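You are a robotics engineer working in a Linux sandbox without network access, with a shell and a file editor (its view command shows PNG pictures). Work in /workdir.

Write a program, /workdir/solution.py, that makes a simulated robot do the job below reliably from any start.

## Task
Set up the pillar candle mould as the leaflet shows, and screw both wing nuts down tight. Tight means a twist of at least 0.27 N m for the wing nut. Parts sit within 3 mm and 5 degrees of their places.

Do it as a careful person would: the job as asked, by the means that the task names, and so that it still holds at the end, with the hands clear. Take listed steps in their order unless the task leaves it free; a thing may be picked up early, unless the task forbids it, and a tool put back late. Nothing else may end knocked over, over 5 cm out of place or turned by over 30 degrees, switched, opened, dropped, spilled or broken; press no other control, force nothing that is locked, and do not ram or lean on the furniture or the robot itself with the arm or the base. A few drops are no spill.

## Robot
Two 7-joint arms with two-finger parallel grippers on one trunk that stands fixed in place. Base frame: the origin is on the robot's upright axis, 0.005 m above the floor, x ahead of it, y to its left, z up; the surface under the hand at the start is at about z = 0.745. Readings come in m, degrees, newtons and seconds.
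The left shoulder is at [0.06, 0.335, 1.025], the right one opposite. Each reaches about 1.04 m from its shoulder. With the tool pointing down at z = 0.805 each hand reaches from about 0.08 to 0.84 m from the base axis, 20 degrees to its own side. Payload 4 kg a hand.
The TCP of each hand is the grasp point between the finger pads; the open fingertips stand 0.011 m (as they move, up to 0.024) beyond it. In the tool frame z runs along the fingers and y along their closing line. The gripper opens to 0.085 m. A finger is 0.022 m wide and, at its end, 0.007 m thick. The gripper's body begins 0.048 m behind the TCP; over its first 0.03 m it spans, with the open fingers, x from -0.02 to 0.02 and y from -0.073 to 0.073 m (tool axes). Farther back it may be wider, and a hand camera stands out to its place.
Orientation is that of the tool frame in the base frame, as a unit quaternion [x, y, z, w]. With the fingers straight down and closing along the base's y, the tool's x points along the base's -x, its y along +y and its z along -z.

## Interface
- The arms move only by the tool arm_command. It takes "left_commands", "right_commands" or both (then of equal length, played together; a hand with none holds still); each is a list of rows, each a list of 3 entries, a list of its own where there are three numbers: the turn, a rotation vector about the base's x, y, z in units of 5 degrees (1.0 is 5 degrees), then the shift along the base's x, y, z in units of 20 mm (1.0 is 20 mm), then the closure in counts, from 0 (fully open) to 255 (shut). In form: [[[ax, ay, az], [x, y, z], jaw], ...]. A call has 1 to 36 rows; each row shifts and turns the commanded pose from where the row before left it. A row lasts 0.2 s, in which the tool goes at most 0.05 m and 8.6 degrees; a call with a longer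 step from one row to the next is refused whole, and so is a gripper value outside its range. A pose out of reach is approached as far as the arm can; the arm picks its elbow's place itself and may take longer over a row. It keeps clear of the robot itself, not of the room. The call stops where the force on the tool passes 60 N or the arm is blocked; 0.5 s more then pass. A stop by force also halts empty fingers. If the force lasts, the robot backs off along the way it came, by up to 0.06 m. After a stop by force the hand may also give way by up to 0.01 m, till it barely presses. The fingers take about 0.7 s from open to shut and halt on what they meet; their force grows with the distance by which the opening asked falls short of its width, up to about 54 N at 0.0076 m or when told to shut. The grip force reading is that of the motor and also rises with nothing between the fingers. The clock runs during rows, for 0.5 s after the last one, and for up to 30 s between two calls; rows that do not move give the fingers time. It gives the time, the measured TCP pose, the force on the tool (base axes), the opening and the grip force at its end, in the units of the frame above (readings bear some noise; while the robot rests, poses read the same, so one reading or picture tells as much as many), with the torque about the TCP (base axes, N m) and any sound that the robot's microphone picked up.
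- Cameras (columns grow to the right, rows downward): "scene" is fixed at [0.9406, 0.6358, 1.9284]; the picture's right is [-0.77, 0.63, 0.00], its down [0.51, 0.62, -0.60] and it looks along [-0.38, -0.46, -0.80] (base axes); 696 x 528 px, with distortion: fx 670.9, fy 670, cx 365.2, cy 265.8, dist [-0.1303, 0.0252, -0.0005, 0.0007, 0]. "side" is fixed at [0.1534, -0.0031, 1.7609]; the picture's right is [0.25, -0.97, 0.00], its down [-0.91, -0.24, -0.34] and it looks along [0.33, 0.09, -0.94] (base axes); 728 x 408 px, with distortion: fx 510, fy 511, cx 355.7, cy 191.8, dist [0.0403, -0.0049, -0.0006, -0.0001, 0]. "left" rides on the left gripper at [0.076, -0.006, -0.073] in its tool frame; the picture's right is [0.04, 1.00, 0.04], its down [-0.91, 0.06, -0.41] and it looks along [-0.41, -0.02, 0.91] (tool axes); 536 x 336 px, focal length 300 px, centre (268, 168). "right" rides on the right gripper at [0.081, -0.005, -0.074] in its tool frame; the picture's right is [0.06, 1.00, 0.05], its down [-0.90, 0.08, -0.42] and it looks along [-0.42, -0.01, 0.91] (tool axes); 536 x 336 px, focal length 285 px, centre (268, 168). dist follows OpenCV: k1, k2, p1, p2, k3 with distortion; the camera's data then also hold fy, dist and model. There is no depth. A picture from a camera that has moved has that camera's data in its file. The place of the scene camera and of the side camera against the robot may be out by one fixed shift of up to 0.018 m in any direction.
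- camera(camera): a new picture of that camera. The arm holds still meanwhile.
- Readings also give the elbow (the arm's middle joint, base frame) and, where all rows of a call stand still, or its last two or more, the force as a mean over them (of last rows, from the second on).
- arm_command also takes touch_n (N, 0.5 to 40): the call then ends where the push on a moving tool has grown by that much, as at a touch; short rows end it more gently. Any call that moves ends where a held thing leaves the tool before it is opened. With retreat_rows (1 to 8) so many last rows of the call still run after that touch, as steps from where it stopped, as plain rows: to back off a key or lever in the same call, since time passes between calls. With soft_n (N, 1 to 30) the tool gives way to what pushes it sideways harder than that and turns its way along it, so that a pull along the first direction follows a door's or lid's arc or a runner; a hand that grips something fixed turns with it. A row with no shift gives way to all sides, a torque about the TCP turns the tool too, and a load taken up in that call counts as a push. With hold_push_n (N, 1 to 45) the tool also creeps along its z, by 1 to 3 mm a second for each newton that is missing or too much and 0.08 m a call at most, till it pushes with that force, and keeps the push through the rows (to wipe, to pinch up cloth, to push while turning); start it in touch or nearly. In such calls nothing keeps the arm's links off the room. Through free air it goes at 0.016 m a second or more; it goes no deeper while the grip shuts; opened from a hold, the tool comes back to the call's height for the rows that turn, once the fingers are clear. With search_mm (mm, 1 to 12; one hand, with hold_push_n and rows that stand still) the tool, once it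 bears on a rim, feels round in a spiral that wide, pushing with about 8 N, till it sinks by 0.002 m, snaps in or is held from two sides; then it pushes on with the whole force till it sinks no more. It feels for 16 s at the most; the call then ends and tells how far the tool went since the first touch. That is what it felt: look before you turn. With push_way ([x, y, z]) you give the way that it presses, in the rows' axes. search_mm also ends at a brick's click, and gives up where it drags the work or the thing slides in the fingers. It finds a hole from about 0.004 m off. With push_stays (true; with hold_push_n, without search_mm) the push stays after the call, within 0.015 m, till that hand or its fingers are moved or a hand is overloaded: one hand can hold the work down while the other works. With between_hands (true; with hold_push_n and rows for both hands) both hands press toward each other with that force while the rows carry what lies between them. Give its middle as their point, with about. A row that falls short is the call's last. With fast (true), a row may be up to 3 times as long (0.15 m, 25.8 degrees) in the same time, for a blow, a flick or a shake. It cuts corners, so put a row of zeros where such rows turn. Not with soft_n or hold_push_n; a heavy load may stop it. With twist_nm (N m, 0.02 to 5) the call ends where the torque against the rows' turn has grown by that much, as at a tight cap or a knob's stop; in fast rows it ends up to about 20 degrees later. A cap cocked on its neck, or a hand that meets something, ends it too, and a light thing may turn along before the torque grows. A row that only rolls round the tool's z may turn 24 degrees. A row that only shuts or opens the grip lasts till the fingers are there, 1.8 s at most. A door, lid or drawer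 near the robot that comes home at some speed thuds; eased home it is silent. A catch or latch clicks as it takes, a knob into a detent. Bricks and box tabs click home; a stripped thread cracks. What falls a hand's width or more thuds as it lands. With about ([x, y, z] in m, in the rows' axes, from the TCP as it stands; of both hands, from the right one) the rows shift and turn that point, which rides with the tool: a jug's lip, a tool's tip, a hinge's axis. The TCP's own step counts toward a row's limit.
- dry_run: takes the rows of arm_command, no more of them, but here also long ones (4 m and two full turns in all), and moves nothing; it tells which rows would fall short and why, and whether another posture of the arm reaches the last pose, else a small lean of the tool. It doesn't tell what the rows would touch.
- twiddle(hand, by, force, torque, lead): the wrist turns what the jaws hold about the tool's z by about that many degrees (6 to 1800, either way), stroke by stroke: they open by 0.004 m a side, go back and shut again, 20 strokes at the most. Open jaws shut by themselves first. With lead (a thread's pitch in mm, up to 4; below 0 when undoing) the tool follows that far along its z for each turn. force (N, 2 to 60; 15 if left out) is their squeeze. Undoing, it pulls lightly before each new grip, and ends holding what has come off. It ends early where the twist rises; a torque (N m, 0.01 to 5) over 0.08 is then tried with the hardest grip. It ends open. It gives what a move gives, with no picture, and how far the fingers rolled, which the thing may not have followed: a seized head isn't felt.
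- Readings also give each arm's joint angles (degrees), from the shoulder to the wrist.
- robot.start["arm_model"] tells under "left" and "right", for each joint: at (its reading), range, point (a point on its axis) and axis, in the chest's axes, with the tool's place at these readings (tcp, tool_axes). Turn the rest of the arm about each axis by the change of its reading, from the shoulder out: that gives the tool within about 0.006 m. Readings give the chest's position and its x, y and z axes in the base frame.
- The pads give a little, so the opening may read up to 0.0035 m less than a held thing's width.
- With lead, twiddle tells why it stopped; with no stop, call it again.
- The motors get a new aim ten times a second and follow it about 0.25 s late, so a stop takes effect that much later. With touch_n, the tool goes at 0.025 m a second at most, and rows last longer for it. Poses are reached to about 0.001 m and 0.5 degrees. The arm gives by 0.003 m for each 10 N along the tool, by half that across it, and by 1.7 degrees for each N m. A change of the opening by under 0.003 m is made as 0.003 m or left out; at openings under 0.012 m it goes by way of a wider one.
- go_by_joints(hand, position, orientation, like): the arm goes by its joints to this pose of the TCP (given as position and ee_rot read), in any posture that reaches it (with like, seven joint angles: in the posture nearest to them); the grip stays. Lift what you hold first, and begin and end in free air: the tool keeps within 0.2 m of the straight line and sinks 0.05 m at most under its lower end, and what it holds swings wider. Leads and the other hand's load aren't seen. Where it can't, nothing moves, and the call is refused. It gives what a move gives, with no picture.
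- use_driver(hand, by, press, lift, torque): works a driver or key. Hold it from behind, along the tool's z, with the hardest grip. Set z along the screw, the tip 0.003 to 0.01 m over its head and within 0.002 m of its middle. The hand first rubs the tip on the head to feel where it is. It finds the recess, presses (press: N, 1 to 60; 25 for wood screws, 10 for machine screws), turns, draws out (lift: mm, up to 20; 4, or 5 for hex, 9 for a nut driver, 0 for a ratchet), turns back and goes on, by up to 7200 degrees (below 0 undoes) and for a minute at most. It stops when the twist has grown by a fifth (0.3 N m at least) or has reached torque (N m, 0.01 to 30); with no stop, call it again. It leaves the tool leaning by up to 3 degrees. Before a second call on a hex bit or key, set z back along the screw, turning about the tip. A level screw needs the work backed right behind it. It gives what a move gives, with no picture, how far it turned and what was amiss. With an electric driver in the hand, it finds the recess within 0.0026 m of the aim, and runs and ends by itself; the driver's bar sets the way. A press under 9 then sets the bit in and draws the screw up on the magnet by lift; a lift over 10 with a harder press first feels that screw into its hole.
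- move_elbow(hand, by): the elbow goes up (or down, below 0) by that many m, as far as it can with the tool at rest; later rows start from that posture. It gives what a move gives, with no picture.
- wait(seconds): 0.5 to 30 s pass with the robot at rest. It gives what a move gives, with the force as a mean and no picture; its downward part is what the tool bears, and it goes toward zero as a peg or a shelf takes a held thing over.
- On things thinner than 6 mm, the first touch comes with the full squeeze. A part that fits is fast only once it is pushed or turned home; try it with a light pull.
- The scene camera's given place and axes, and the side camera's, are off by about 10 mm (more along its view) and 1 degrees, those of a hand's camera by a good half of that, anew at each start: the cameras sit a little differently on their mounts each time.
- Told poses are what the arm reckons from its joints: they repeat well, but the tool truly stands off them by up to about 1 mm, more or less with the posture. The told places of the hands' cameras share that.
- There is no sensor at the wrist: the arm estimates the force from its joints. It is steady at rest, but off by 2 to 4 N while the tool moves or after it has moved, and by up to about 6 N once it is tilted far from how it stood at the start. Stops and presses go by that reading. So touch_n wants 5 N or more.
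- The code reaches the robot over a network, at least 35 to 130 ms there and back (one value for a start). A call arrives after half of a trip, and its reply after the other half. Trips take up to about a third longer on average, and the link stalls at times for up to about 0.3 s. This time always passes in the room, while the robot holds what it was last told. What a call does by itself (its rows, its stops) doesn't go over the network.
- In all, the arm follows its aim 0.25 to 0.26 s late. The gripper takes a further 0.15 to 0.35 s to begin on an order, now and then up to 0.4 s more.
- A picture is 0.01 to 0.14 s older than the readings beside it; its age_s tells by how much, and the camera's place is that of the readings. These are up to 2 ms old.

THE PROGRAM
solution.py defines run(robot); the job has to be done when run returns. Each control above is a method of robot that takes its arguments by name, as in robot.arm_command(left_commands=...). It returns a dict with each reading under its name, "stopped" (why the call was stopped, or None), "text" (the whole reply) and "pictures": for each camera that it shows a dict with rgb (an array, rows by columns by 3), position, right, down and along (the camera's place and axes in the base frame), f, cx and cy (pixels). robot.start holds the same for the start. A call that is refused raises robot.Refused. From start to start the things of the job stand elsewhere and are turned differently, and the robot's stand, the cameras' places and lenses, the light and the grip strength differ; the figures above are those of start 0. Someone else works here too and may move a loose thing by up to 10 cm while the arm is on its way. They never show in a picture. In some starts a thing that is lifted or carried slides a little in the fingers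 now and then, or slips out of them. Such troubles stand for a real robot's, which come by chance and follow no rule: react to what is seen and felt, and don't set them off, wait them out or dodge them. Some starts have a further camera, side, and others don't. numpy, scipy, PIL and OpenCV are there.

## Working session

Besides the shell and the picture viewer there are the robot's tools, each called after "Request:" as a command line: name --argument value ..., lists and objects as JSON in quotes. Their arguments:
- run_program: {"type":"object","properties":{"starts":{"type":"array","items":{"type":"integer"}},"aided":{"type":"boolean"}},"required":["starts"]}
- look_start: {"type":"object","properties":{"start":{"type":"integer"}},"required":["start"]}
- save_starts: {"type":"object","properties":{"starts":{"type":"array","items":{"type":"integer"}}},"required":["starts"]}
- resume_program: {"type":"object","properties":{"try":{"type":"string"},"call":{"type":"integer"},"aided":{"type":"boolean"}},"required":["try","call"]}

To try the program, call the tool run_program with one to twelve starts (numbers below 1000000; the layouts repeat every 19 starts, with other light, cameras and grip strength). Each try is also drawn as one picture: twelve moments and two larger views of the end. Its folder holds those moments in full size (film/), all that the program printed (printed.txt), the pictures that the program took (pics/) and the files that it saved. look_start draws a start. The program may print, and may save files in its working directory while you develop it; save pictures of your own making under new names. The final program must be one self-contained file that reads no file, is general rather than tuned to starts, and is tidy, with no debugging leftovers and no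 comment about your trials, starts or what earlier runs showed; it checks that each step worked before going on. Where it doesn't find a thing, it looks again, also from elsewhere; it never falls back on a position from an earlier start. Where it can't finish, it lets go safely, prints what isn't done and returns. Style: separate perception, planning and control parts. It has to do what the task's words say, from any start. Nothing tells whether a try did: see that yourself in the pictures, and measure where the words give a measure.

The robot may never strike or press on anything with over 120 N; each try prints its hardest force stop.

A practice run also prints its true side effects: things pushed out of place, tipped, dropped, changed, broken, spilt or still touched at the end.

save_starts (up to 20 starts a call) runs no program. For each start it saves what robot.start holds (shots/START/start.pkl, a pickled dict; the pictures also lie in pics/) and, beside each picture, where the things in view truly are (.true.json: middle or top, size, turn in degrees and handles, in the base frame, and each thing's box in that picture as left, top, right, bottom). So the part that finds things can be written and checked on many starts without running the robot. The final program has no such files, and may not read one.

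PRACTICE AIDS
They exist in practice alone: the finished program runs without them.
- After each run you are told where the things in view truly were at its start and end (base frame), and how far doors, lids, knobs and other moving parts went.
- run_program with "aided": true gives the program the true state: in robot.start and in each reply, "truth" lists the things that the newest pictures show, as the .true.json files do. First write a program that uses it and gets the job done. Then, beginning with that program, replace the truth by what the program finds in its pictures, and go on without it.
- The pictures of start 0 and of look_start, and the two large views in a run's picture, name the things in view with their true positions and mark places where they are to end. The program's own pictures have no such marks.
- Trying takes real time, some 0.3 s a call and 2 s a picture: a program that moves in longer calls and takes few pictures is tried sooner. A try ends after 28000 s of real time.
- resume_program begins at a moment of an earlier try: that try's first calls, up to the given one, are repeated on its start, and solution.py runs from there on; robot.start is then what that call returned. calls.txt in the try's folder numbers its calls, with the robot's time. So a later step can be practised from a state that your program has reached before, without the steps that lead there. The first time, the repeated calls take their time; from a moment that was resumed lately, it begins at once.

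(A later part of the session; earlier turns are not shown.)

View /workdir/view/b196.png

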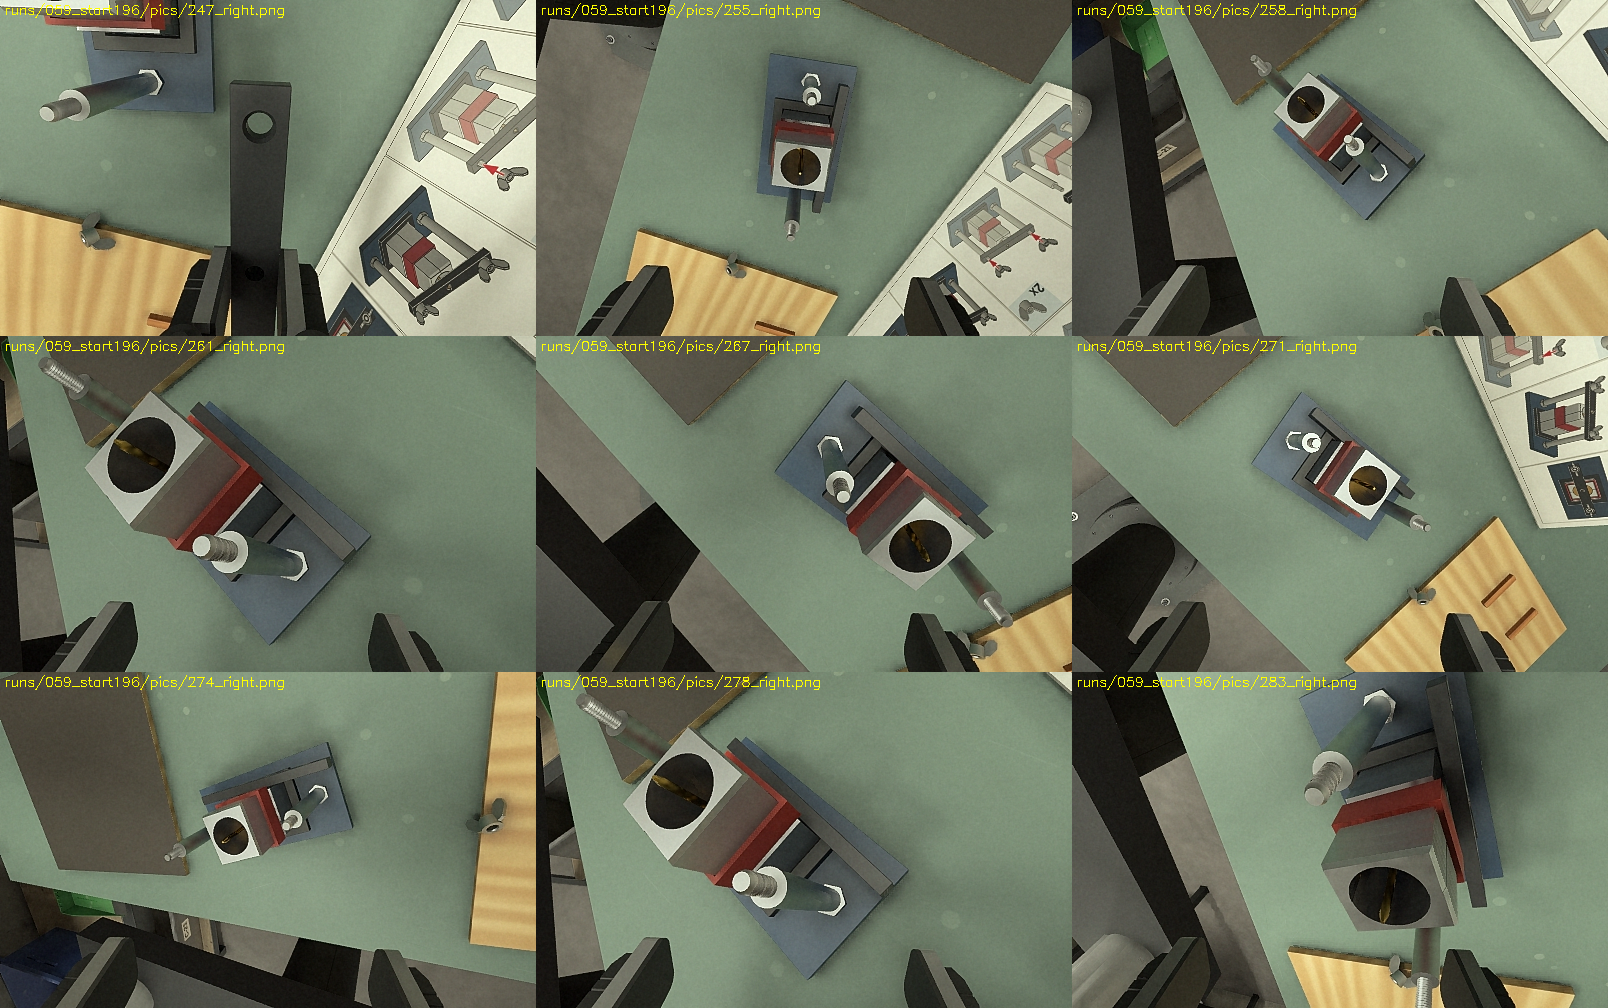

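```bash
cd /workdir && cat dev/src/c_parts.py && sed -n 20,100p dev/src/h2_handling.py
```

```text
# ======================================================================
# Models: the kit, the gripper and the furniture, in millimetres
# ======================================================================

POST_X, STUD_TOP, THREAD_TOP, BAR_TOP, PITCH, BOARD = 62.0, 131.0, 129.0, 122.0, 1.25, 11.5


def base_shape():
    shape = Shape(3).prism(*block(170, 96, (0, 12))).circle(0, 22.2, 12)
    shape.loop(oblong(80.6, 74.6, 20)).loop(oblong(80.6, 74.6, 12))
    shape.loop(oblong(60.6, 54.6, 20)).loop(oblong(57, 51, 12))
    for side in (-1, 1):
        x = side * POST_X
        shape.solid(*block((side * 28.3, side * 40.3), 74.6, (12, 20)))
        shape.solid(*block(80.6, (side * 25.3, side * 37.3), (12, 20)))
        shape.solid(ring(10, 12, 8) + X * x, ring(10, 17, 8) + X * x)
        shape.rod(x, (7.5, 7.5), (17, 112)).circle(x, 7.5, 112)
        shape.rod(x, (3.95, 3.95), (112, STUD_TOP - 1)).circle(x, 3, STUD_TOP)
    return shape


def pin_shape():
    shape = Shape(2).rod(0, (21.1, 21.1), (0, 3)).circle(0, 21.1, 3)
    return shape.rod(0, (2, 2), (3, 113.5)).rod(0, (2, 0.7), (113.5, 118))


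def half_shape():
    def rim(x, y, z):
        return np.array([[0, -y, z], [x, -y, z], [x, y, z], [0, y, z]], float)

    shape = Shape(3).solid(*block((18, 22), 50, (0, 96.4))).solid(*block((18, 28), 50, (0, 44.8)))
    arc = np.array([heading(angle) * 18 for angle in np.linspace(-90, 90, 11)])
    for a, b in zip(arc, arc[1:]):
        wall = np.array([a, [20.7, a[1], 0], [20.7, b[1], 0], b])
        shape.solid(wall, wall + Z * 99.8)
    for line in (rim(20.7, 23.7, 99.8), rim(22, 25, 96.4), rim(28, 25, 0), arc, arc + Z * 99.8):
        shape.lines(line[:-1], line[1:])
    for side in (-1, 1):
        y, lip = side * 25, side * 18
        shape.solid(*block((0, 22), (lip, y), (0, 96.4))).solid(*block((0, 20.7), (lip, side * 23.7), (96, 99.8)))
        shape.lines([[0, y, 0], [0, lip, 0], [22, y, 44.8], [28, y, 0]],
                    [[0, y, 96.4], [0, lip, 99.8], [22, y, 96.4], [28, y, 44.8]])
    return shape.loop(oblong((22, 28), 50, 44.8))


def band_shape():
    shape = Shape(3).lines(*block(51.2, 57.2, (0, 22)))
    for side, z in ((-1, 0), (1, 22)):
        shape.solid(*block((side * 22.6, side * 25.6), 57.2, (0, 22)))
        shape.solid(*block(51.2, (side * 25.6, side * 28.6), (0, 22)))
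        shape.loop(oblong(51.2, 57.2, z)).loop(oblong(45.2, 51.2, z))
    return shape


def bar_shape():
    shape = Shape(3).prism(*block(152, 20, (0, 10))).circle(0, 3.9, 10)
    return shape.circle(POST_X, 5.7, 10).circle(-POST_X, 5.7, 10)


def nut_shape():
    shape = Shape(1.4).rod(0, (8.5, 7), (0, 11))
    shape.circle(0, 8.5, 0).circle(0, 5, 0).circle(0, 7, 11).circle(0, 4.2, 11)
    wing = np.array([[6.7, 0, 12], [11.1, 0, 20], [16, 0, 21.9], [19.5, 0, 19.1], [19.5, 0, 13.2],
                     [13, 0, 4], [7.9, 0, 2.5]])
    for side in (-1, 1):
        shape.prism(wing * [side, 1, 1] - Y * 1.7, wing * [side, 1, 1] + Y * 1.7)
    return shape


def fingertip(width):
    """How far the fingertips stand beyond the TCP at this opening, both in metres."""
    return np.sqrt(0.05715 ** 2 - (width / 2 - 0.005) ** 2) - 0.0321


def pad_outline(width_mm, y):
    tip = fingertip(width_mm * MM) / MM
    return np.array([[-11, y, tip - 37.5], [-11, y, tip - 3.2], [-8.3, y, tip],
                     [8.3, y, tip], [11, y, tip - 3.2], [11, y, tip - 37.5]])


@lru_cache(maxsize=None)
def fingers_shape(width_mm):
    """Both fingers with their linkage; only the pads have edges to be seen."""
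    shape, inner, tip = Shape(3), width_mm / 2, fingertip(width_mm * MM) / MM
    for side in (-1, 1):
        face, back = (pad_outline(width_mm, side * (inner + depth)) for depth in (0.2, 6.9))
        shape.lines(face[:-1], face[1:]).lines(back[3:5], back[4:]).lines(face[3::2], back[3::2])
        shape.solid(*block(22, (face[0, 1], back[0, 1]), (tip - 37.5, tip)))
        levels = [oblong(x, (side * y0, side * y1), z) for x, y0, y1, z in (
            (20, inner + 6, inner + 12, tip - 4), (22, inner + 6, inner + 17, tip - 36),
            (28, inner + 2, inner + 31, tip - 36), (40, inner + 2, inner + 33, tip - 44), (40, 5, 72, -78))]
        for low, high in ((0, 1), (2, 3), (3, 4)):
            shape.solid(levels[low], levels[high])
    return shape


def fingers(width):
    return fingers_shape(round(width / MM * 4) / 4)


def palm_shape():
    """The gripper's body and the wrist, with the cameras on them."""
    shape = Shape(8).solid(*block(40, 40, (-78, -48))).solid(oblong(64, 80, -62), oblong(76, 90, -100))
    shape.solid(ring(42, -100, 10), ring(42, -135, 10)).solid(ring(48, -135, 10), ring(48, -250, 10))
    shape.solid(ring(48, -250, 10), ring(60, -360, 10))
    shape.solid(*block((58, 106), 54, (-118, -70))).solid(*block((-55, 70), 40, (-125, -80)))
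    return shape.solid(*block((30, 94), 92, (-168, -138)))


def leaflet_shape():
    """A sheet that leans back on its stand; the origin is the middle of its lower edge, x points behind it."""
    side = np.array([[0, 0, 0], [123, 0, 265], [193, 0, 0]], float)
    left, right = side + Y * 210, side - Y * 210
    return Shape(8).solid(left, right).loop(np.array([left[0], left[1], right[1], right[0]]))


def sticks_shape(length, width):
    """The two sticks that keep the bar off a wooden board of this size."""
    shape = Shape(3)
    for side in (-width, width):
        shape.prism(*block((0.18 * length, 0.394 * length), (0.136 * side, 0.168 * side), (BOARD, BOARD + 8)))
    return shape


PALM = palm_shape()


@dataclass
class Hold:
    """Two opposite faces to grip: the point between them, the closing line and their distance (mm).

    The fingertips reach past the point by one of the depths, best first, and stand aside by one of the offsets.
    """
    point: tuple
    closing: np.ndarray
    width: float
    depths: tuple
    offsets: tuple = ()
    cost: float = 0.0


@dataclass(eq=False)
class Kind:
    """One kind of part.

    lies are the attitudes in which it rests and seats its places on the base; entry leads from a seat to
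    just outside it. Let go with a tilt of up to slack degrees about its x, it still falls upright.
    """
    name: str
    scale: float
    shape: Shape
    lies: list
    holds: list
    seats: list
    entry: np.ndarray
    symmetries: list
    squeeze: float = 1.0
    slack: float = 0.0
    screwed: bool = False

    def resting(self, attitude):
        """The pose in this attitude with the middle over the origin and the lowest point on its level."""
        middle, skin = apply(attitude, self.shape.middle), apply(attitude, self.shape.skin)
        return shift(-np.r_[middle[:2], skin[:, 2].min()]) @ attitude

    def leanings(self):
        """Attitudes all round, about 20 degrees apart, in which the part may be propped up by something."""
        ups = [lie[2, :3] for lie in self.lies]
        for tilt in np.radians(np.arange(20, 180, 20)):
            for up in ring(np.sin(tilt), np.cos(tilt), 2 * round(8 * np.sin(tilt))):
                if all(angle_between(up @ same[:3, :3], other) > 15 for same in self.symmetries for other in ups):
                    ups.append(up)
                    yield swing(up, Z)

    def rockings(self, pose):
        """The pose tipped either way about each of the part's axes, so that its farthest point moves by 4 mm."""
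        for axis, way in itertools.product((X, Y, Z), (-4 * MM, 4 * MM)):
            lever = np.linalg.norm(np.cross(self.shape.skin - self.shape.middle, axis), axis=1).max()
            yield pose @ about(self.shape.middle, turn(axis, np.degrees(way / lever)))

    def levelled(self, pose):
        """Of the like poses the one with z, and then y, most upward; it is set upright if it nearly is."""
        pose = min((pose @ same for same in self.symmetries),
                   key=lambda other: (round(tilt_of(other)), other[2, 1] < -0.3))
        upright = about(apply(pose, self.shape.middle), swing(pose[:3, 2], Z)) @ pose
        return upright if np.linalg.norm(apply(upright - pose, self.shape.skin), axis=1).max() < 2 * MM else pose

    def sits(self, offset):
        """Whether a part with this pose against its seat is properly in it; a nut may be anywhere on its thread."""
        way = apply(offset, self.shape.middle) - self.shape.middle
        if self.screwed:
            return np.linalg.norm(way * [1, 1, 0.25]) < 2.5 * MM and tilt_of(offset) < 4
        return np.linalg.norm(way) < 2.5 * MM and apart(offset, np.eye(4))[1] < 4

    def body(self, pose, *doubt):
        return Body(self.name, self.shape, Belief(pose, *doubt))


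def make_kit(scale):
    """The kinds of parts by name, in the order of the leaflet."""
    def kind(name, shape, lies, holds, seats, entry, turns, **traits):
        shape, mm = shape.scaled(scale), scale * MM
        seats = [turn(Z, yaw) @ shift([x * mm, 0, z * mm]) for x, z, yaw in seats]
        symmetries = [np.eye(4)] + [about(shape.middle * Z, rotation) for rotation in turns]
        return name, Kind(name, scale, shape, [np.eye(4)] + lies, holds, seats, entry * mm, symmetries, **traits)

    any_side = [turn(axis, 180) for axis in (X, Y, Z)]
    pin_holds = [Hold((0, 0, z), heading(way), 4, (14, 7, 3), cost=cost)
                 for z, cost in ((92, 0), (65, 2), (40, 3)) for way in range(0, 180, 30)]
    half_holds = [Hold((14, 0, 80), Y, 50, (14, 8, 2), (2.5,)), Hold((14, 0, 50), Y, 50, (8, 2), cost=2),
                  Hold((14, 0, 20), Y, 50, (14,), cost=3),
                  *(Hold((11, y, 75), X, 22, (12, 6), cost=4) for y in (-21.5, 21.5))]
    band_holds = [Hold((0, 0, 11), Y, 57.2, (2, -2), (8,)), Hold((0, 0, 11), X, 51.2, (2, -2), (8,), cost=0.5),
                  *(Hold((0, y, 11), Y, 3, (2, -2), cost=6) for y in (-27.1, 27.1))]
    bar_holds = [*(Hold((x, 0, 5), Y, 20, (3.8, 2), cost=abs(x) / 12) for x in (0, 12, -12, 24, -24, 37, -37)),
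                 Hold((0, 0, 5), Z, 10, (3, 0, -4), cost=3)]
    nut_holds = [Hold((0, 0, 16), X, 39, (10, 3.5, 2.7, 2, 1.3), (4, 6.5, 8)),
                 *(Hold((0, 0, 16), heading(roll), 38.6, abs(roll) / 3 + np.array([2, 1, 0]), (7,), cost=3)
                   for roll in (-15, -8, 8, 15))]
    half_lies = [turn(Y, -90), turn(Y, 93), turn(X, 90), turn(X, -90), turn(X, 180), turn(Y, 24)]
    nut_lies = [turn(X, tilt) @ turn(Z, roll)
                for tilt, roll in ((114, 0), (96, 0), (138, 0), (180, 0), (88, 20), (88, -20))]
    return dict([
        kind("pin", pin_shape(), [turn(X, 100), turn(X, 18)], pin_holds, [(0, 8, 0)], Z * 19,
             [turn(Z, yaw) for yaw in range(30, 360, 30)]),
        kind("half", half_shape(), half_lies, half_holds, [(0.35, 12, 0), (0.35, 12, 180)], Z * 15 + X * 3.5, []),
        kind("band", band_shape(), [turn(X, 90), turn(Y, 90)], band_holds, [(0, 56.8, 0)], Z * 62, any_side,
             squeeze=5 * MM),
        kind("bar", bar_shape(), [turn(X, 90), turn(Y, 35), turn(Y, 50)], bar_holds, [(0, 112, 0)], Z * 26, any_side,
             slack=50),
        kind("nut", nut_shape(), nut_lies, nut_holds, [(POST_X, THREAD_TOP, 0), (POST_X, THREAD_TOP, 180)], Z * 9,
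             [turn(Z, 180)], slack=26, screwed=True)])



    def push(self, views):
        """Closes the fingers round the part, short of gripping it, and slides it to the target."""
        arm, part = self.arm, self.part
        if not self._reach(self._approach(views)):
            raise Trouble(f"the fingers did not get round the {part.kind}")
        arm.set_opening(self.grasp.width + 1.5 * MM)
        arm.feel(shift((self.target - part.pose)[:3, 3] * [1, 1, 0]) @ arm.aim)
        part.belief.pose = arm.pose @ inverse(self.grasp.tool)
        self.let_go()

    def pick(self, views):
        arm, grasp, part, tool = self.arm, self.grasp, self.part, self._approach(views)
        if self._reach(tool):
            arm.set_opening(grasp.width - self.kind.squeeze)
        if not (arm.opening < grasp.width and grasp.fits(arm.width)):
            self.let_go()
            raise Trouble(f"the fingers did not get the {part.kind}")
        sag = twist_of(inverse(arm.pose) @ tool) * [1, 0, 1, 0, 1, 0]
        arm.load = part.at(nudge(sag) @ inverse(grasp.tool), held=True)
        self.scene.loose.remove(part)

    def _reach(self, tool):
        """Brings the open fingers round the part. Where they come close to the ground, they feel for it first."""
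        arm, grasp = self.arm, self.grasp
        grounds = [body for body in self.scene.obstacles() if body.kind in GROUNDS]
        spares = [spare for spare in np.arange(0.25, 2.6, 0.25) * MM
                  if touches(fingers(grasp.width), shift(-Z * spare) @ tool, grounds, 0)]
        if not spares:
            arm.feel(tool)
            return apart(arm.pose, tool)[0] < 2.5 * MM
        lift = spares[0] - 0.9 * MM + (fingertip(grasp.opening) - fingertip(grasp.width)) * tool[2, 2]
        if not arm.feel(shift(Z * 2 * MM) @ tool):
            arm.feel(shift(-Z * (lift + 4 * MM)) @ tool)
        if arm.pose[2, 3] + lift > tool[2, 3] + 3 * MM:
            return False
        arm.line(at_height(tool, arm.pose[2, 3] + lift))
        return True

    def set_down(self, pose, rest):
        """Lowers the part to about this pose till it stands on something, and lets go for it to come to rest."""
        self.crew.travel(self.arm, shift(Z * 0.015) @ pose @ inverse(self.arm.load.pose))
        self.arm.feel(shift(-Z * 8 * MM) @ pose @ inverse(self.arm.load.pose))
        self.let_go(rest)

    def put_back(self):
        """Lowers the part where it is or, if that is no safe place, returns it to where it lay."""
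        arm, table = self.arm, self.scene.table
        skin = apply(arm.pose @ arm.load.pose, arm.load.shape.skin)
        ground = shift(Z * (table.height - skin[:, 2].min())) @ arm.pose
        if not (Plan.at(table.from_edge, skin).min() > 0.06
                and line_is_clear(arm.pose, ground, self.grasp.opening, self.scene.things(), 5 * MM, arm.load)):
            with contextlib.suppress(NoWay):
                self.set_down(self.part.pose, self.part.pose)
                return
        arm.feel(at_height(arm.aim, table.height))
        self.let_go()

    def insert(self):
        """Lowers the part into its seat, guided by pictures that show both."""
        arm, kind, scene = self.arm, self.kind, self.scene
        seat = inverse(scene.base.pose) @ self.target.pose
        entry = kind.seats[self.target.seat][:3, :3] @ kind.entry

        def tool(offset):
            return scene.base.pose @ shift(offset) @ seat @ inverse(arm.load.pose)

        def within(depth):
            return arm.pose[2, 3] < tool(Z * depth * MM)[2, 3]

        if kind.screwed:
            seat = seat @ turn(Z, arm.kinematics.roll_of(tool(entry)) + STROKE_END)
        self.crew.travel(arm, tool(entry))
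        missed = False
        for _ in range(5):
            self._look()
            off = (arm.pose - tool(entry))[:3, 3]
            if np.linalg.norm(off * [1, 1, 0.4]) > 5 * MM or apart(arm.pose, tool(entry))[1] > 5:
                self.crew.travel(arm, tool(entry))
                continue
            arm.aim = arm.pose
```

```bash
cd /workdir && cat dev/src/f1_ways.py dev/src/h1_crew.py; cat dev/drops.py dev/replay.py
```

```text
DOWN = turn(Y, 180)


def hand_is_clear(tool, width, bodies, margin, load=None):
    return not (touches(fingers(width), tool, bodies, margin) or touches(PALM, tool, bodies, margin + 3 * MM)
                or (load and touches(load.shape, tool @ load.pose, bodies, margin)))


def between(start, end, share):
    """A pose on the straight way from start to end."""
    return start @ nudge(twist_of(inverse(start) @ end) * share)


def line_is_clear(start, end, width, bodies, margin, load=None):
    count = int(apart(start, end)[0] / 0.015) + 1
    return all(hand_is_clear(between(start, end, (i + 1) / count), width, bodies, margin, load) for i in range(count))


def within_reach(kinematics, tool):
    """The pose, leant toward the shoulder as little as the arm needs to reach it; None if no lean will do."""
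    axis = unit(np.cross(tool[:3, 3] - kinematics.shoulder, Z))
    leant = [about(tool[:3, 3], turn(axis, angle)) @ tool for angle in (0, 2, 5, 9, 15, 24)]
    reached = np.isfinite(kinematics.solve(leant)[1])
    return leant[reached.argmax()] if reached.any() else None


@dataclass
class Route:
    """Straight up to first, through the postures of the way to last, and straight down to the goal."""
    first: np.ndarray
    way: np.ndarray
    last: np.ndarray
    goal: np.ndarray


def find_route(arm, goal, bodies, before=None):
    """The lowest clear route to the goal, from where the arm is or from the end of the route before; or None."""
    kinematics, goal = arm.kinematics, within_reach(arm.kinematics, goal)
    if goal is None:
        return None
    start, joints = (before.goal, before.way[-1]) if before else (arm.aim, arm.joints)
    posture = kinematics.solve([goal], joints)[0][0]
    for level in np.arange(min(start[2, 3], goal[2, 3]), 1.25, 0.02):
        first, last = (pose if pose[2, 3] >= level else within_reach(kinematics, at_height(pose, level))
                       for pose in (start, goal))
        if first is None or last is None:
            break
        begin = joints if first is start else kinematics.solve([first], joints, stride=5)[0][0]
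        end = posture if last is goal else kinematics.solve([last], posture, stride=5)[0][0]
        way = np.linspace(begin, end, int(abs(end - begin).max() / 2.5) + 3)
        if all(hand_is_clear(kinematics.forward(step), arm.width, bodies, 12 * MM, arm.load) for step in way):
            if last is goal or line_is_clear(goal, last, arm.width, bodies, 0.5 * MM, arm.load):
                return Route(first, way, last, goal)
    return None


def find_routes(arm, goal, bodies, table):
    """Routes that lead to the goal one after the other. A load is kept low and away from the table's edge."""
    def exposure(routes):
        tools = [arm.aim, *(arm.kinematics.forward(step) for route in routes for step in route.way), goal]
        places = np.array([apply(tool, arm.load.middle) for tool in tools])
        harm = places[:, 2] - places[[0, -1], 2].min() + 0.03
        harm *= np.interp(Plan.at(table.from_edge, places), (0, 0.04, 0.1), (10, 3, 1))
        return np.linalg.norm(np.diff(places, axis=0), axis=1) @ (harm[1:] + harm[:-1]) * (9 + len(routes))

    def by_way_of(poses):
        routes = []
        for pose in [*poses, goal]:
            routes.append(find_route(arm, pose, bodies, *routes[-1:]))
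            if not routes[-1]:
                return None
            if pose is not goal:
                routes[-1].goal = routes[-1].last
        return routes

    direct = by_way_of([])
    if not direct or not arm.load:
        return direct
    detours = [[shift(Z * 0.02) @ between(arm.aim, goal, i / count) for i in range(1, count)] for count in (2, 4)]
    back = (arm.aim - goal)[:3, 3] * [1, 1, 0]
    if np.linalg.norm(back) > 0.16:
        detours += [[shift(0.14 * apply(turn(Z, angle), unit(back))) @ at_height(goal, arm.aim[2, 3])]
                    for angle in range(-80, 81, 20)]
    return min(filter(None, [direct, *map(by_way_of, detours)]), key=exposure)


@lru_cache(maxsize=None)
def viewing_attitudes():
    leans = [np.eye(4)] + [turn(heading(way), lean) for lean in (20, 40) for way in range(0, 360, 45)]
    return np.array([lean @ turn(Z, roll) @ DOWN for lean in leans for roll in range(0, 360, 30)])


def viewpoints(arm, target, distance, slant, bodies, earlier=(), asides=(-0.4, 0, 0.4), marks=None):
    """Clear tool poses, best first, from which the camera sees the target at about this distance and slant.

    They differ from the earlier views. The asides tell how far off the picture's middle the target may
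    lie, and the marks are points that should not be hidden.
    """
    mount, tools, costs = arm.mount.pose, [], []
    for aside, stretch in itertools.product(asides, (1, 1.3, 1.7)):
        tool = viewing_attitudes().copy()
        ray = tool[:, :3, :3] @ mount[:3, :3] @ unit(np.array([aside, -0.1, 1]))
        tool[:, :3, 3] = target - ray * distance * stretch - tool[:, :3, :3] @ mount[:3, 3]
        cost = ((np.degrees(np.arccos(-ray[:, 2])) - slant) / 15) ** 2 + 5 * (stretch - 1) + abs(aside) / 4
        for view in earlier:
            parallax = np.degrees(np.arccos(np.clip(ray @ unit(target - view.pose[:3, 3]), -1, 1)))
            cost += 8 * np.clip(1 - parallax / 50, 0, 1) ** 2
        tools.append(tool)
        costs.append(cost)
    tools, costs = np.concatenate(tools), np.concatenate(costs)
    costs += arm.kinematics.solve(tools, arm.joints, stride=60)[1]
    marks = target[None] if marks is None else marks
    queue = sorted((cost, False, i) for i, cost in enumerate(costs) if np.isfinite(cost))
    while queue:
        cost, checked, i = heapq.heappop(queue)
        if checked:
            yield tools[i]
        elif hand_is_clear(tools[i], arm.width, bodies, 16 * MM, arm.load):
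            eye, hidden = (tools[i] @ mount)[:3, 3], np.zeros(len(marks), bool)
            for body in bodies:
                local = inverse(body.pose)
                if body.shape.distance(apply(local, marks), MM) > -MM / 2:
                    hidden |= body.shape.hides(apply(local, eye), apply(local, marks), -2 * MM)
            heapq.heappush(queue, (cost + 8 * hidden.mean(), True, i))


CLEAR = 0.19
PARKED = [0, -25, 0, 110, 0, 90, 0]
SURVEY = [[0, -10, 0, 100, 0, 64, 0], [0, -10, 0, 100, 0, 46, 0], [35, -5, 0, 95, 0, 47, 0]]


class Crew:
    """Both arms, of which one moves over the table while the other is parked."""

    def __init__(self, robot):
        self.arms = [Arm(robot, side) for side in ("left", "right")]
        self.active, self.scene = None, None

    def take_posture(self, arm, joints):
        arm.jump(arm.kinematics.forward(joints), joints)

    def survey(self, swing_by):
        """Pictures of the whole table from high up."""
        views = []
        for arm in self.arms:
            self.take_posture(arm, PARKED)
        for arm in self.arms:
            for joints in SURVEY:
                self.take_posture(arm, np.add(joints, [swing_by, 0, 0, 0, 0, 0, 3 * swing_by]))
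                views.append(arm.look())
            self.take_posture(arm, PARKED)
        return views

    def rise(self, arm, above):
        """Lifts the tool to this height over the table, or as near to it as the arm reaches."""
        for lift in np.arange(self.scene.table.height + above - arm.aim[2, 3], 0.005, -0.02):
            goal = within_reach(arm.kinematics, shift(Z * lift) @ arm.aim)
            if goal is not None:
                arm.line(goal, 0.03)
                arm.aim = arm.pose
                return

    def park(self, arm):
        self.rise(arm, 0.29)
        self.take_posture(arm, PARKED)

    def use(self, arm):
        """Parks the arm that is out, unless it is this one."""
        if self.active not in (None, arm):
            self.park(self.active)
        self.active = arm

    def obstacles(self, arm, headroom=0.0):
        parked = [Body("hand", shape, Belief(other.kinematics.forward(PARKED)))
                  for other in self.arms if other is not arm for shape in (PALM, fingers(WIDE_OPEN))]
        return self.scene.obstacles(headroom=headroom) + parked

    def hop(self, arm, goal, headroom=0.0):
        """Goes to the goal. A load is looked at before the last leg, which is planned anew if it has slid down."""
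        self.use(arm)
        routes = find_routes(arm, goal, self.obstacles(arm, headroom), self.scene.table)
        if not routes:
            raise NoWay("there is no clear way")
        for route in routes:
            arm.climb(route)
            load = arm.load
            if load and route is routes[-1] and self._load_has_slid(arm):
                self.hop(arm, goal @ shift(load.middle - arm.load.middle), headroom)
                return
            arm.follow(route)

    def _load_has_slid(self, arm):
        seen = self.scene.follow_load(arm.look(), arm.load) or arm.load
        before, now = (apply(arm.pose @ load.pose, load.shape.skin)[:, 2].min() for load in (arm.load, seen))
        if before - now < 4 * MM:
            return False
        arm.load = seen
        if before - now > 12 * MM:
            raise Trouble(f"the {seen.kind} is sliding out of the fingers")
        return True

    def travel(self, arm, goal):
        """Goes to the goal directly or, failing that, by way of the parking place."""
        try:
            self.hop(arm, goal)
        except NoWay:
            self.park(arm)
            self.hop(arm, goal)

    def look_at(self, target, distance, slant, earlier, arms=None, headroom=0.0, **aim):
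        """A picture of the target that differs from the earlier ones, by the handiest of the arms."""
        def handiness(arm):
            return np.linalg.norm(arm.kinematics.shoulder - target) - 0.15 * (arm is self.active)

        for arm in sorted(arms or self.arms, key=handiness):
            goals = viewpoints(arm, target, distance, slant, self.obstacles(arm, headroom), earlier, **aim)
            for goal in itertools.islice(goals, 8):
                with contextlib.suppress(NoWay):
                    self.hop(arm, goal, headroom)
                    return arm.look()
        raise NoWay("no camera can get there")

    def look_over(self, target, count, distance=0.33, slant=20, arms=None):
        """Pictures of a place from several sides, taken from over all that may stand there."""
        views = []
        for _ in range(count):
            views.append(self.look_at(target, distance, slant, views, arms, TALLEST, asides=(0,)))
        return views

    def get_bearings(self):
        """Finds the base and the furniture and calibrates both cameras, if need be from other postures."""
        for swing_by in (0, 10, -10, 5):
            try:
                return self._measure(self.survey(swing_by))
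            except Trouble as trouble:
                print(f"Setback: {trouble}.")
                self.use(None)
                for arm in self.arms:
                    arm.mount.pose = arm.mount.prior
        raise Trouble("the mould's base can't be located")

    def _measure(self, views):
        base = find_base(views, TABLE_HEIGHT)
        if not base:
            raise Trouble("the mould's base is not to be seen")
        self.scene = scene = Scene(views, base)
        left, right = self.arms
        right.kinematics.elbow_room = 0.2
        left.kinematics.elbow_room = np.clip(scene.table.left_end - 0.075 - left.kinematics.shoulder[1], 0.055, 0.2)
        scene.measure([view for arm in (right, left) for view in self.look_over(base.middle, 4, 0.23, 30, [arm])])
        return scene


import sys,pickle,re,glob,numpy as np
for f in sorted(glob.glob('/workdir/runs/%s*/ov/log.txt'%sys.argv[1])):
    L=open(f).read().split('\n'); ev=[i for i,l in enumerate(L) if 'left the tool' in l]
    if not ev or len(ev)>8: continue
    rec=pickle.load(open(f.replace('ov/log.txt','tape.pkl'),'rb'))['rec']
    for i in ev:
        n=int(L[i].split()[0][1:]); h='left' if '(left' in L[i] else 'right'
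        j=max(k for k in range(i) if ' pick ' in L[k]); m=int(L[j].split()[0][1:]); kind=[l for l in L[:i] if 'relocate' in l][-1].split()[3]
        pl=[l for l in L[:i] if ' plan ' in l][-1]; to=np.array(re.search(r'to \[(.*?)\]',pl).group(1).split(),float)
        p0,p1=(np.array(rec[k-1][2][h+'_position'])*1000 for k in (m,n)); nx=[l for l in L[i:] if 'relocate' in l]
        print(f.split('/')[3],kind,'rough'*('rough' in pl),f"dt {rec[n-1][2]['clock']-rec[m-1][2]['clock']:.1f} up {p1[2]-p0[2]:.0f} from source {np.linalg.norm((p1-p0)[:2]):.0f} to goal {np.linalg.norm((p1-to)[:2]):.0f}",nx[0].split()[-1] if nx else '')
"""replay.py RUN [patch.py]: replays a try's tape with the try's own solution.py, offline"""
import sys,os,pickle
run_dir='/workdir/runs/'+sys.argv[1]
G={'__name__':'sol'}; sys.modules['sol']=type(sys)('sol'); G=sys.modules['sol'].__dict__
exec(compile(open(run_dir+'/solution.py').read(),run_dir+'/solution.py','exec'),G)
d=pickle.load(open(run_dir+'/tape.pkl','rb'))
class End(BaseException): pass
class Dummy:
    class Refused(Exception): pass
    start=d['start']
    def __getattr__(s,n): raise End
G['OUT']='/tmp/ov'; G['End']=End; os.makedirs('/tmp/ov',exist_ok=True); G['overlay']=lambda *a:None; G['say']=lambda *a:None
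if len(sys.argv)>2: exec(open(sys.argv[2]).read(),G)
try: G['plain_run'](G['Tape'](Dummy(),d['rec'],d['start']))
except End: pass
```

```bash
cd /workdir && cat dev/pinch_test.py | head -50; sed -n 1,200p dev/src/b_shape.py | grep -n "def \|^class \|self\.[a-z_]* =" | head -60; grep -n "def touches" -A 16 dev/src/*.py; grep -n "def distance" -A 14 dev/src/b_shape.py; sed -n 1,60p dev/src/d4_scene.py | grep -n "def \|self\.[a-z_, .]* =" ; grep -n "def things\|def obstacles\|def doubt" -A 9 dev/src/d4_scene.py; nproc; python -c "import mujoco" 
```

```text
# patch for smoke.py: tries the planner with a nut beside the wooden board
def _test(job):
    s=job.scene; kind=s.kit['nut']; b=s.table.wood
    s.loose=[]
    # the board's far edge
    best=None
    for q in range(4):
        P=b.pose@turn(Z,90*q)
        if P[0,0]>0.7: best=P; half=np.roll(np.ptp(b.shape.bounds,axis=0)[:2],q)[0]/2
    for li in LIES:
      for gap in GAPS:
        out=[]
        for yaw in range(-90,91,15):
            rest=turn(Z,yaw)@kind.resting(kind.lies[li]); x0=apply(rest,kind.shape.skin)[:,0].min()
            part=kind.body(best@shift([half+gap*MM-x0,0,0])@rest); s.loose=[part]
            T=Planner(s,part,job.crew.arms,[])._pull_clear()
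            if T:
                c=T.grasp.tool[:3,1]; tool=part.pose@T.grasp.tool
                tip=apply(tool,Z*fingertip(T.grasp.width))[2]-s.table.height
                out.append(f"{yaw}:th{np.degrees(np.arctan2(abs(c[0]),abs(c[2]))):.0f} l{180-tilt_of(tool):.0f} h{tip/MM:.0f}")
            else: out.append(f'{yaw}:NONE')
        builtins.print('lie',li,'gap',gap,' | '.join(out),flush=True)
    raise End
LIES=[int(x) for x in os.environ.get('LIES','1').split()]; GAPS=[float(x) for x in os.environ.get('GAPS','0.5 3 7').split()]
Job.advance=_test
if os.environ.get('EXCL'):
    _old=pinches
    def pinches(kind,pose):
        for h in _old(kind,pose):
            if abs(h.closing[0])>float(os.environ['EXCL'])*abs(h.closing[2]): yield h
1:class Shape:
4:    def __init__(self, step):
5:        self.step = step
6:        self.planes, self.starts, self.corners = np.zeros((0, 4)), [], []
7:        self.skin, self.bounds, self.middle, self.radius = np.zeros((0, 3)), np.zeros((2, 3)), np.zeros(3), 0.0
8:        self.points, self.tangents = np.zeros((0, 3)), np.zeros((0, 3))
9:        self.rods = np.zeros((0, 5))
11:    def _along(self, a, b, ends):
16:    def _measured(self):
17:        self.bounds = np.array([self.skin.min(axis=0), self.skin.max(axis=0)])
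18:        self.middle = self.bounds.mean(axis=0)
19:        self.radius = np.linalg.norm(self.skin - self.middle, axis=1).max()
22:    def solid(self, low, high):
28:        self.planes = np.r_[self.planes, planes * [1, 1, 1, MM]]
30:            self.skin = np.vstack([self.skin] + [self._along(a, b, True)[1:] * MM for a, b in zip(first, second)])
33:    def lines(self, starts, ends):
36:            self.points = np.r_[self.points, points * MM]
37:            self.tangents = np.r_[self.tangents, np.tile(unit(b - a), (len(points), 1))]
40:    def loop(self, corners):
43:    def prism(self, low, high):
46:    def circle(self, x, radius, z):
48:        self.tangents = np.r_[self.tangents, unit(np.cross(Z, points))]
49:        self.points = np.r_[self.points, (points + [x, 0, z]) * MM]
52:    def rod(self, x, radii, heights):
57:        self.rods = np.r_[self.rods, np.c_[places, np.full(len(places), slope)]]
60:    def scaled(self, factor):
67:    def moved(self, pose):
78:    def heart(self):
82:    def distance(self, points, cap):
90:    def hides(self, eye, points, grown):
102:    def edges_from(self, eye):
117:    def sketch_from(self, eye):
123:def sketch(shape, side):
129:def ring(radius, z, count, start=0.0):
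133:def oblong(xs, ys, z):
139:def block(xs, ys, zs):
dev/src/d1_fit.py:48:def touches(shape, pose, bodies, margin):
dev/src/d1_fit.py-49-    """Whether the shape at this pose comes nearer than the margin to one of the bodies."""
dev/src/d1_fit.py-50-    for body in bodies:
dev/src/d1_fit.py-51-        local = inverse(body.pose) @ pose
dev/src/d1_fit.py-52-        middle = apply(local, shape.middle)
dev/src/d1_fit.py-53-        if np.linalg.norm(middle - np.clip(middle, *body.shape.bounds)) > shape.radius + margin:
dev/src/d1_fit.py-54-            continue
dev/src/d1_fit.py-55-        if (body.shape.distance(apply(local, shape.skin), margin) < margin
dev/src/d1_fit.py-56-                or shape.distance(apply(inverse(local), body.shape.skin), margin) < margin):
dev/src/d1_fit.py-57-            return True
dev/src/d1_fit.py-58-    return False
dev/src/d1_fit.py-59-
dev/src/d1_fit.py-60-
dev/src/d1_fit.py-61-def camera_pose(picture):
dev/src/d1_fit.py-62-    axes = Rotation.from_matrix(np.c_[picture["right"], picture["down"], picture["along"]]).as_matrix()
dev/src/d1_fit.py-63-    return pose_of(axes, picture["position"])
dev/src/d1_fit.py-64-
82:    def distance(self, points, cap):
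83-        """The least distance of the points from the shape, at most cap; below 0 inside it."""
84-        near = points[((points > self.bounds[0] - cap) & (points < self.bounds[1] + cap)).all(axis=1)]
85-        if not len(near):
86-            return cap
87-        heights = near @ self.planes[:, :3].T + self.planes[:, 3]
88-        return min(cap, np.maximum.reduceat(heights, self.starts, axis=1).min())
89-
90-    def hides(self, eye, points, grown):
91-        """Which points the shape, grown by so much, hides from the eye."""
92-        rays, middle = points - eye, self.middle - eye
93-        hidden = (rays @ middle) ** 2 > (rays * rays).sum(axis=1) * (middle @ middle - (self.radius + abs(grown)) ** 2)
94-        if hidden.any():
95-            rates = rays[hidden] @ self.planes[:, :3].T + 1e-12
96-            meets = (grown - self.planes[:, 3] - self.planes[:, :3] @ eye) / rates
7:def best_of(rated):
11:def refit(views, body, others, reaches=FROM_AFAR):
19:    def __init__(self, survey, base):
20:        self.survey, self.base = survey, base
21:        self.scale, self.loose, self.sticks, self.doubted = 1.0, [], [], []
22:        self.mounted, self.on_base = {}, {}
25:    def measure(self, close_ups):
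32:        self.kit, self.table = make_kit(self.scale), Table(self.survey, self.base.pose[2, 3])
33:        self.leaflet = find_leaflet(self.survey, self.base)[0]
35:    def mould(self):
38:    def things(self, but=None):
42:    def obstacles(self, but=None, headroom=0.0):
47:    def free_seats(self, kind):
50:    def next_kind(self):
53:    def loose_of(self, kind):
54:        return [part for part in self.loose if part.kind == kind.name]
56:    def missing(self, kind):
59:    def doubt(self, part):
38:    def things(self, but=None):
39-        things = [*self.mould(), self.leaflet, *self.sticks, *self.loose]
40-        return [body for body in things if body is not but]
41-
42:    def obstacles(self, but=None, headroom=0.0):
43-        """All that a hand must keep clear of. The table's left end, with a shelf beyond it, counts as a wall."""
44-        return [barrier("table", (-1, 2), (-2, 2), (0, self.table.height + headroom)), *self.table.boards,
45-                barrier("wall", (-1, 2), (self.table.left_end + 0.03, 2), (0, 3)), *self.things(but)]
46-
47-    def free_seats(self, kind):
48-        return [seat for seat in range(len(kind.seats)) if (kind.name, seat) not in self.mounted]
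49-
50-    def next_kind(self):
51-        return next(kind for kind in self.kit.values() if self.free_seats(kind))
--
59:    def doubt(self, part):
60-        """Forgets a loose part; what shows in its place counts for less from now on."""
61-        self.loose.remove(part)
62-        self.doubted.append(part.middle)
63-
64-    def _rated(self, kind, pose, views, others, reaches=(7, 5, 3, 2, 2)):
65-        body = refit(views, kind.body(pose, 15, 15), others, reaches)
66-        return merit(views, body, self.table, others), body
67-
68-    def _candidates(self, kind, views, others, region):
2
```

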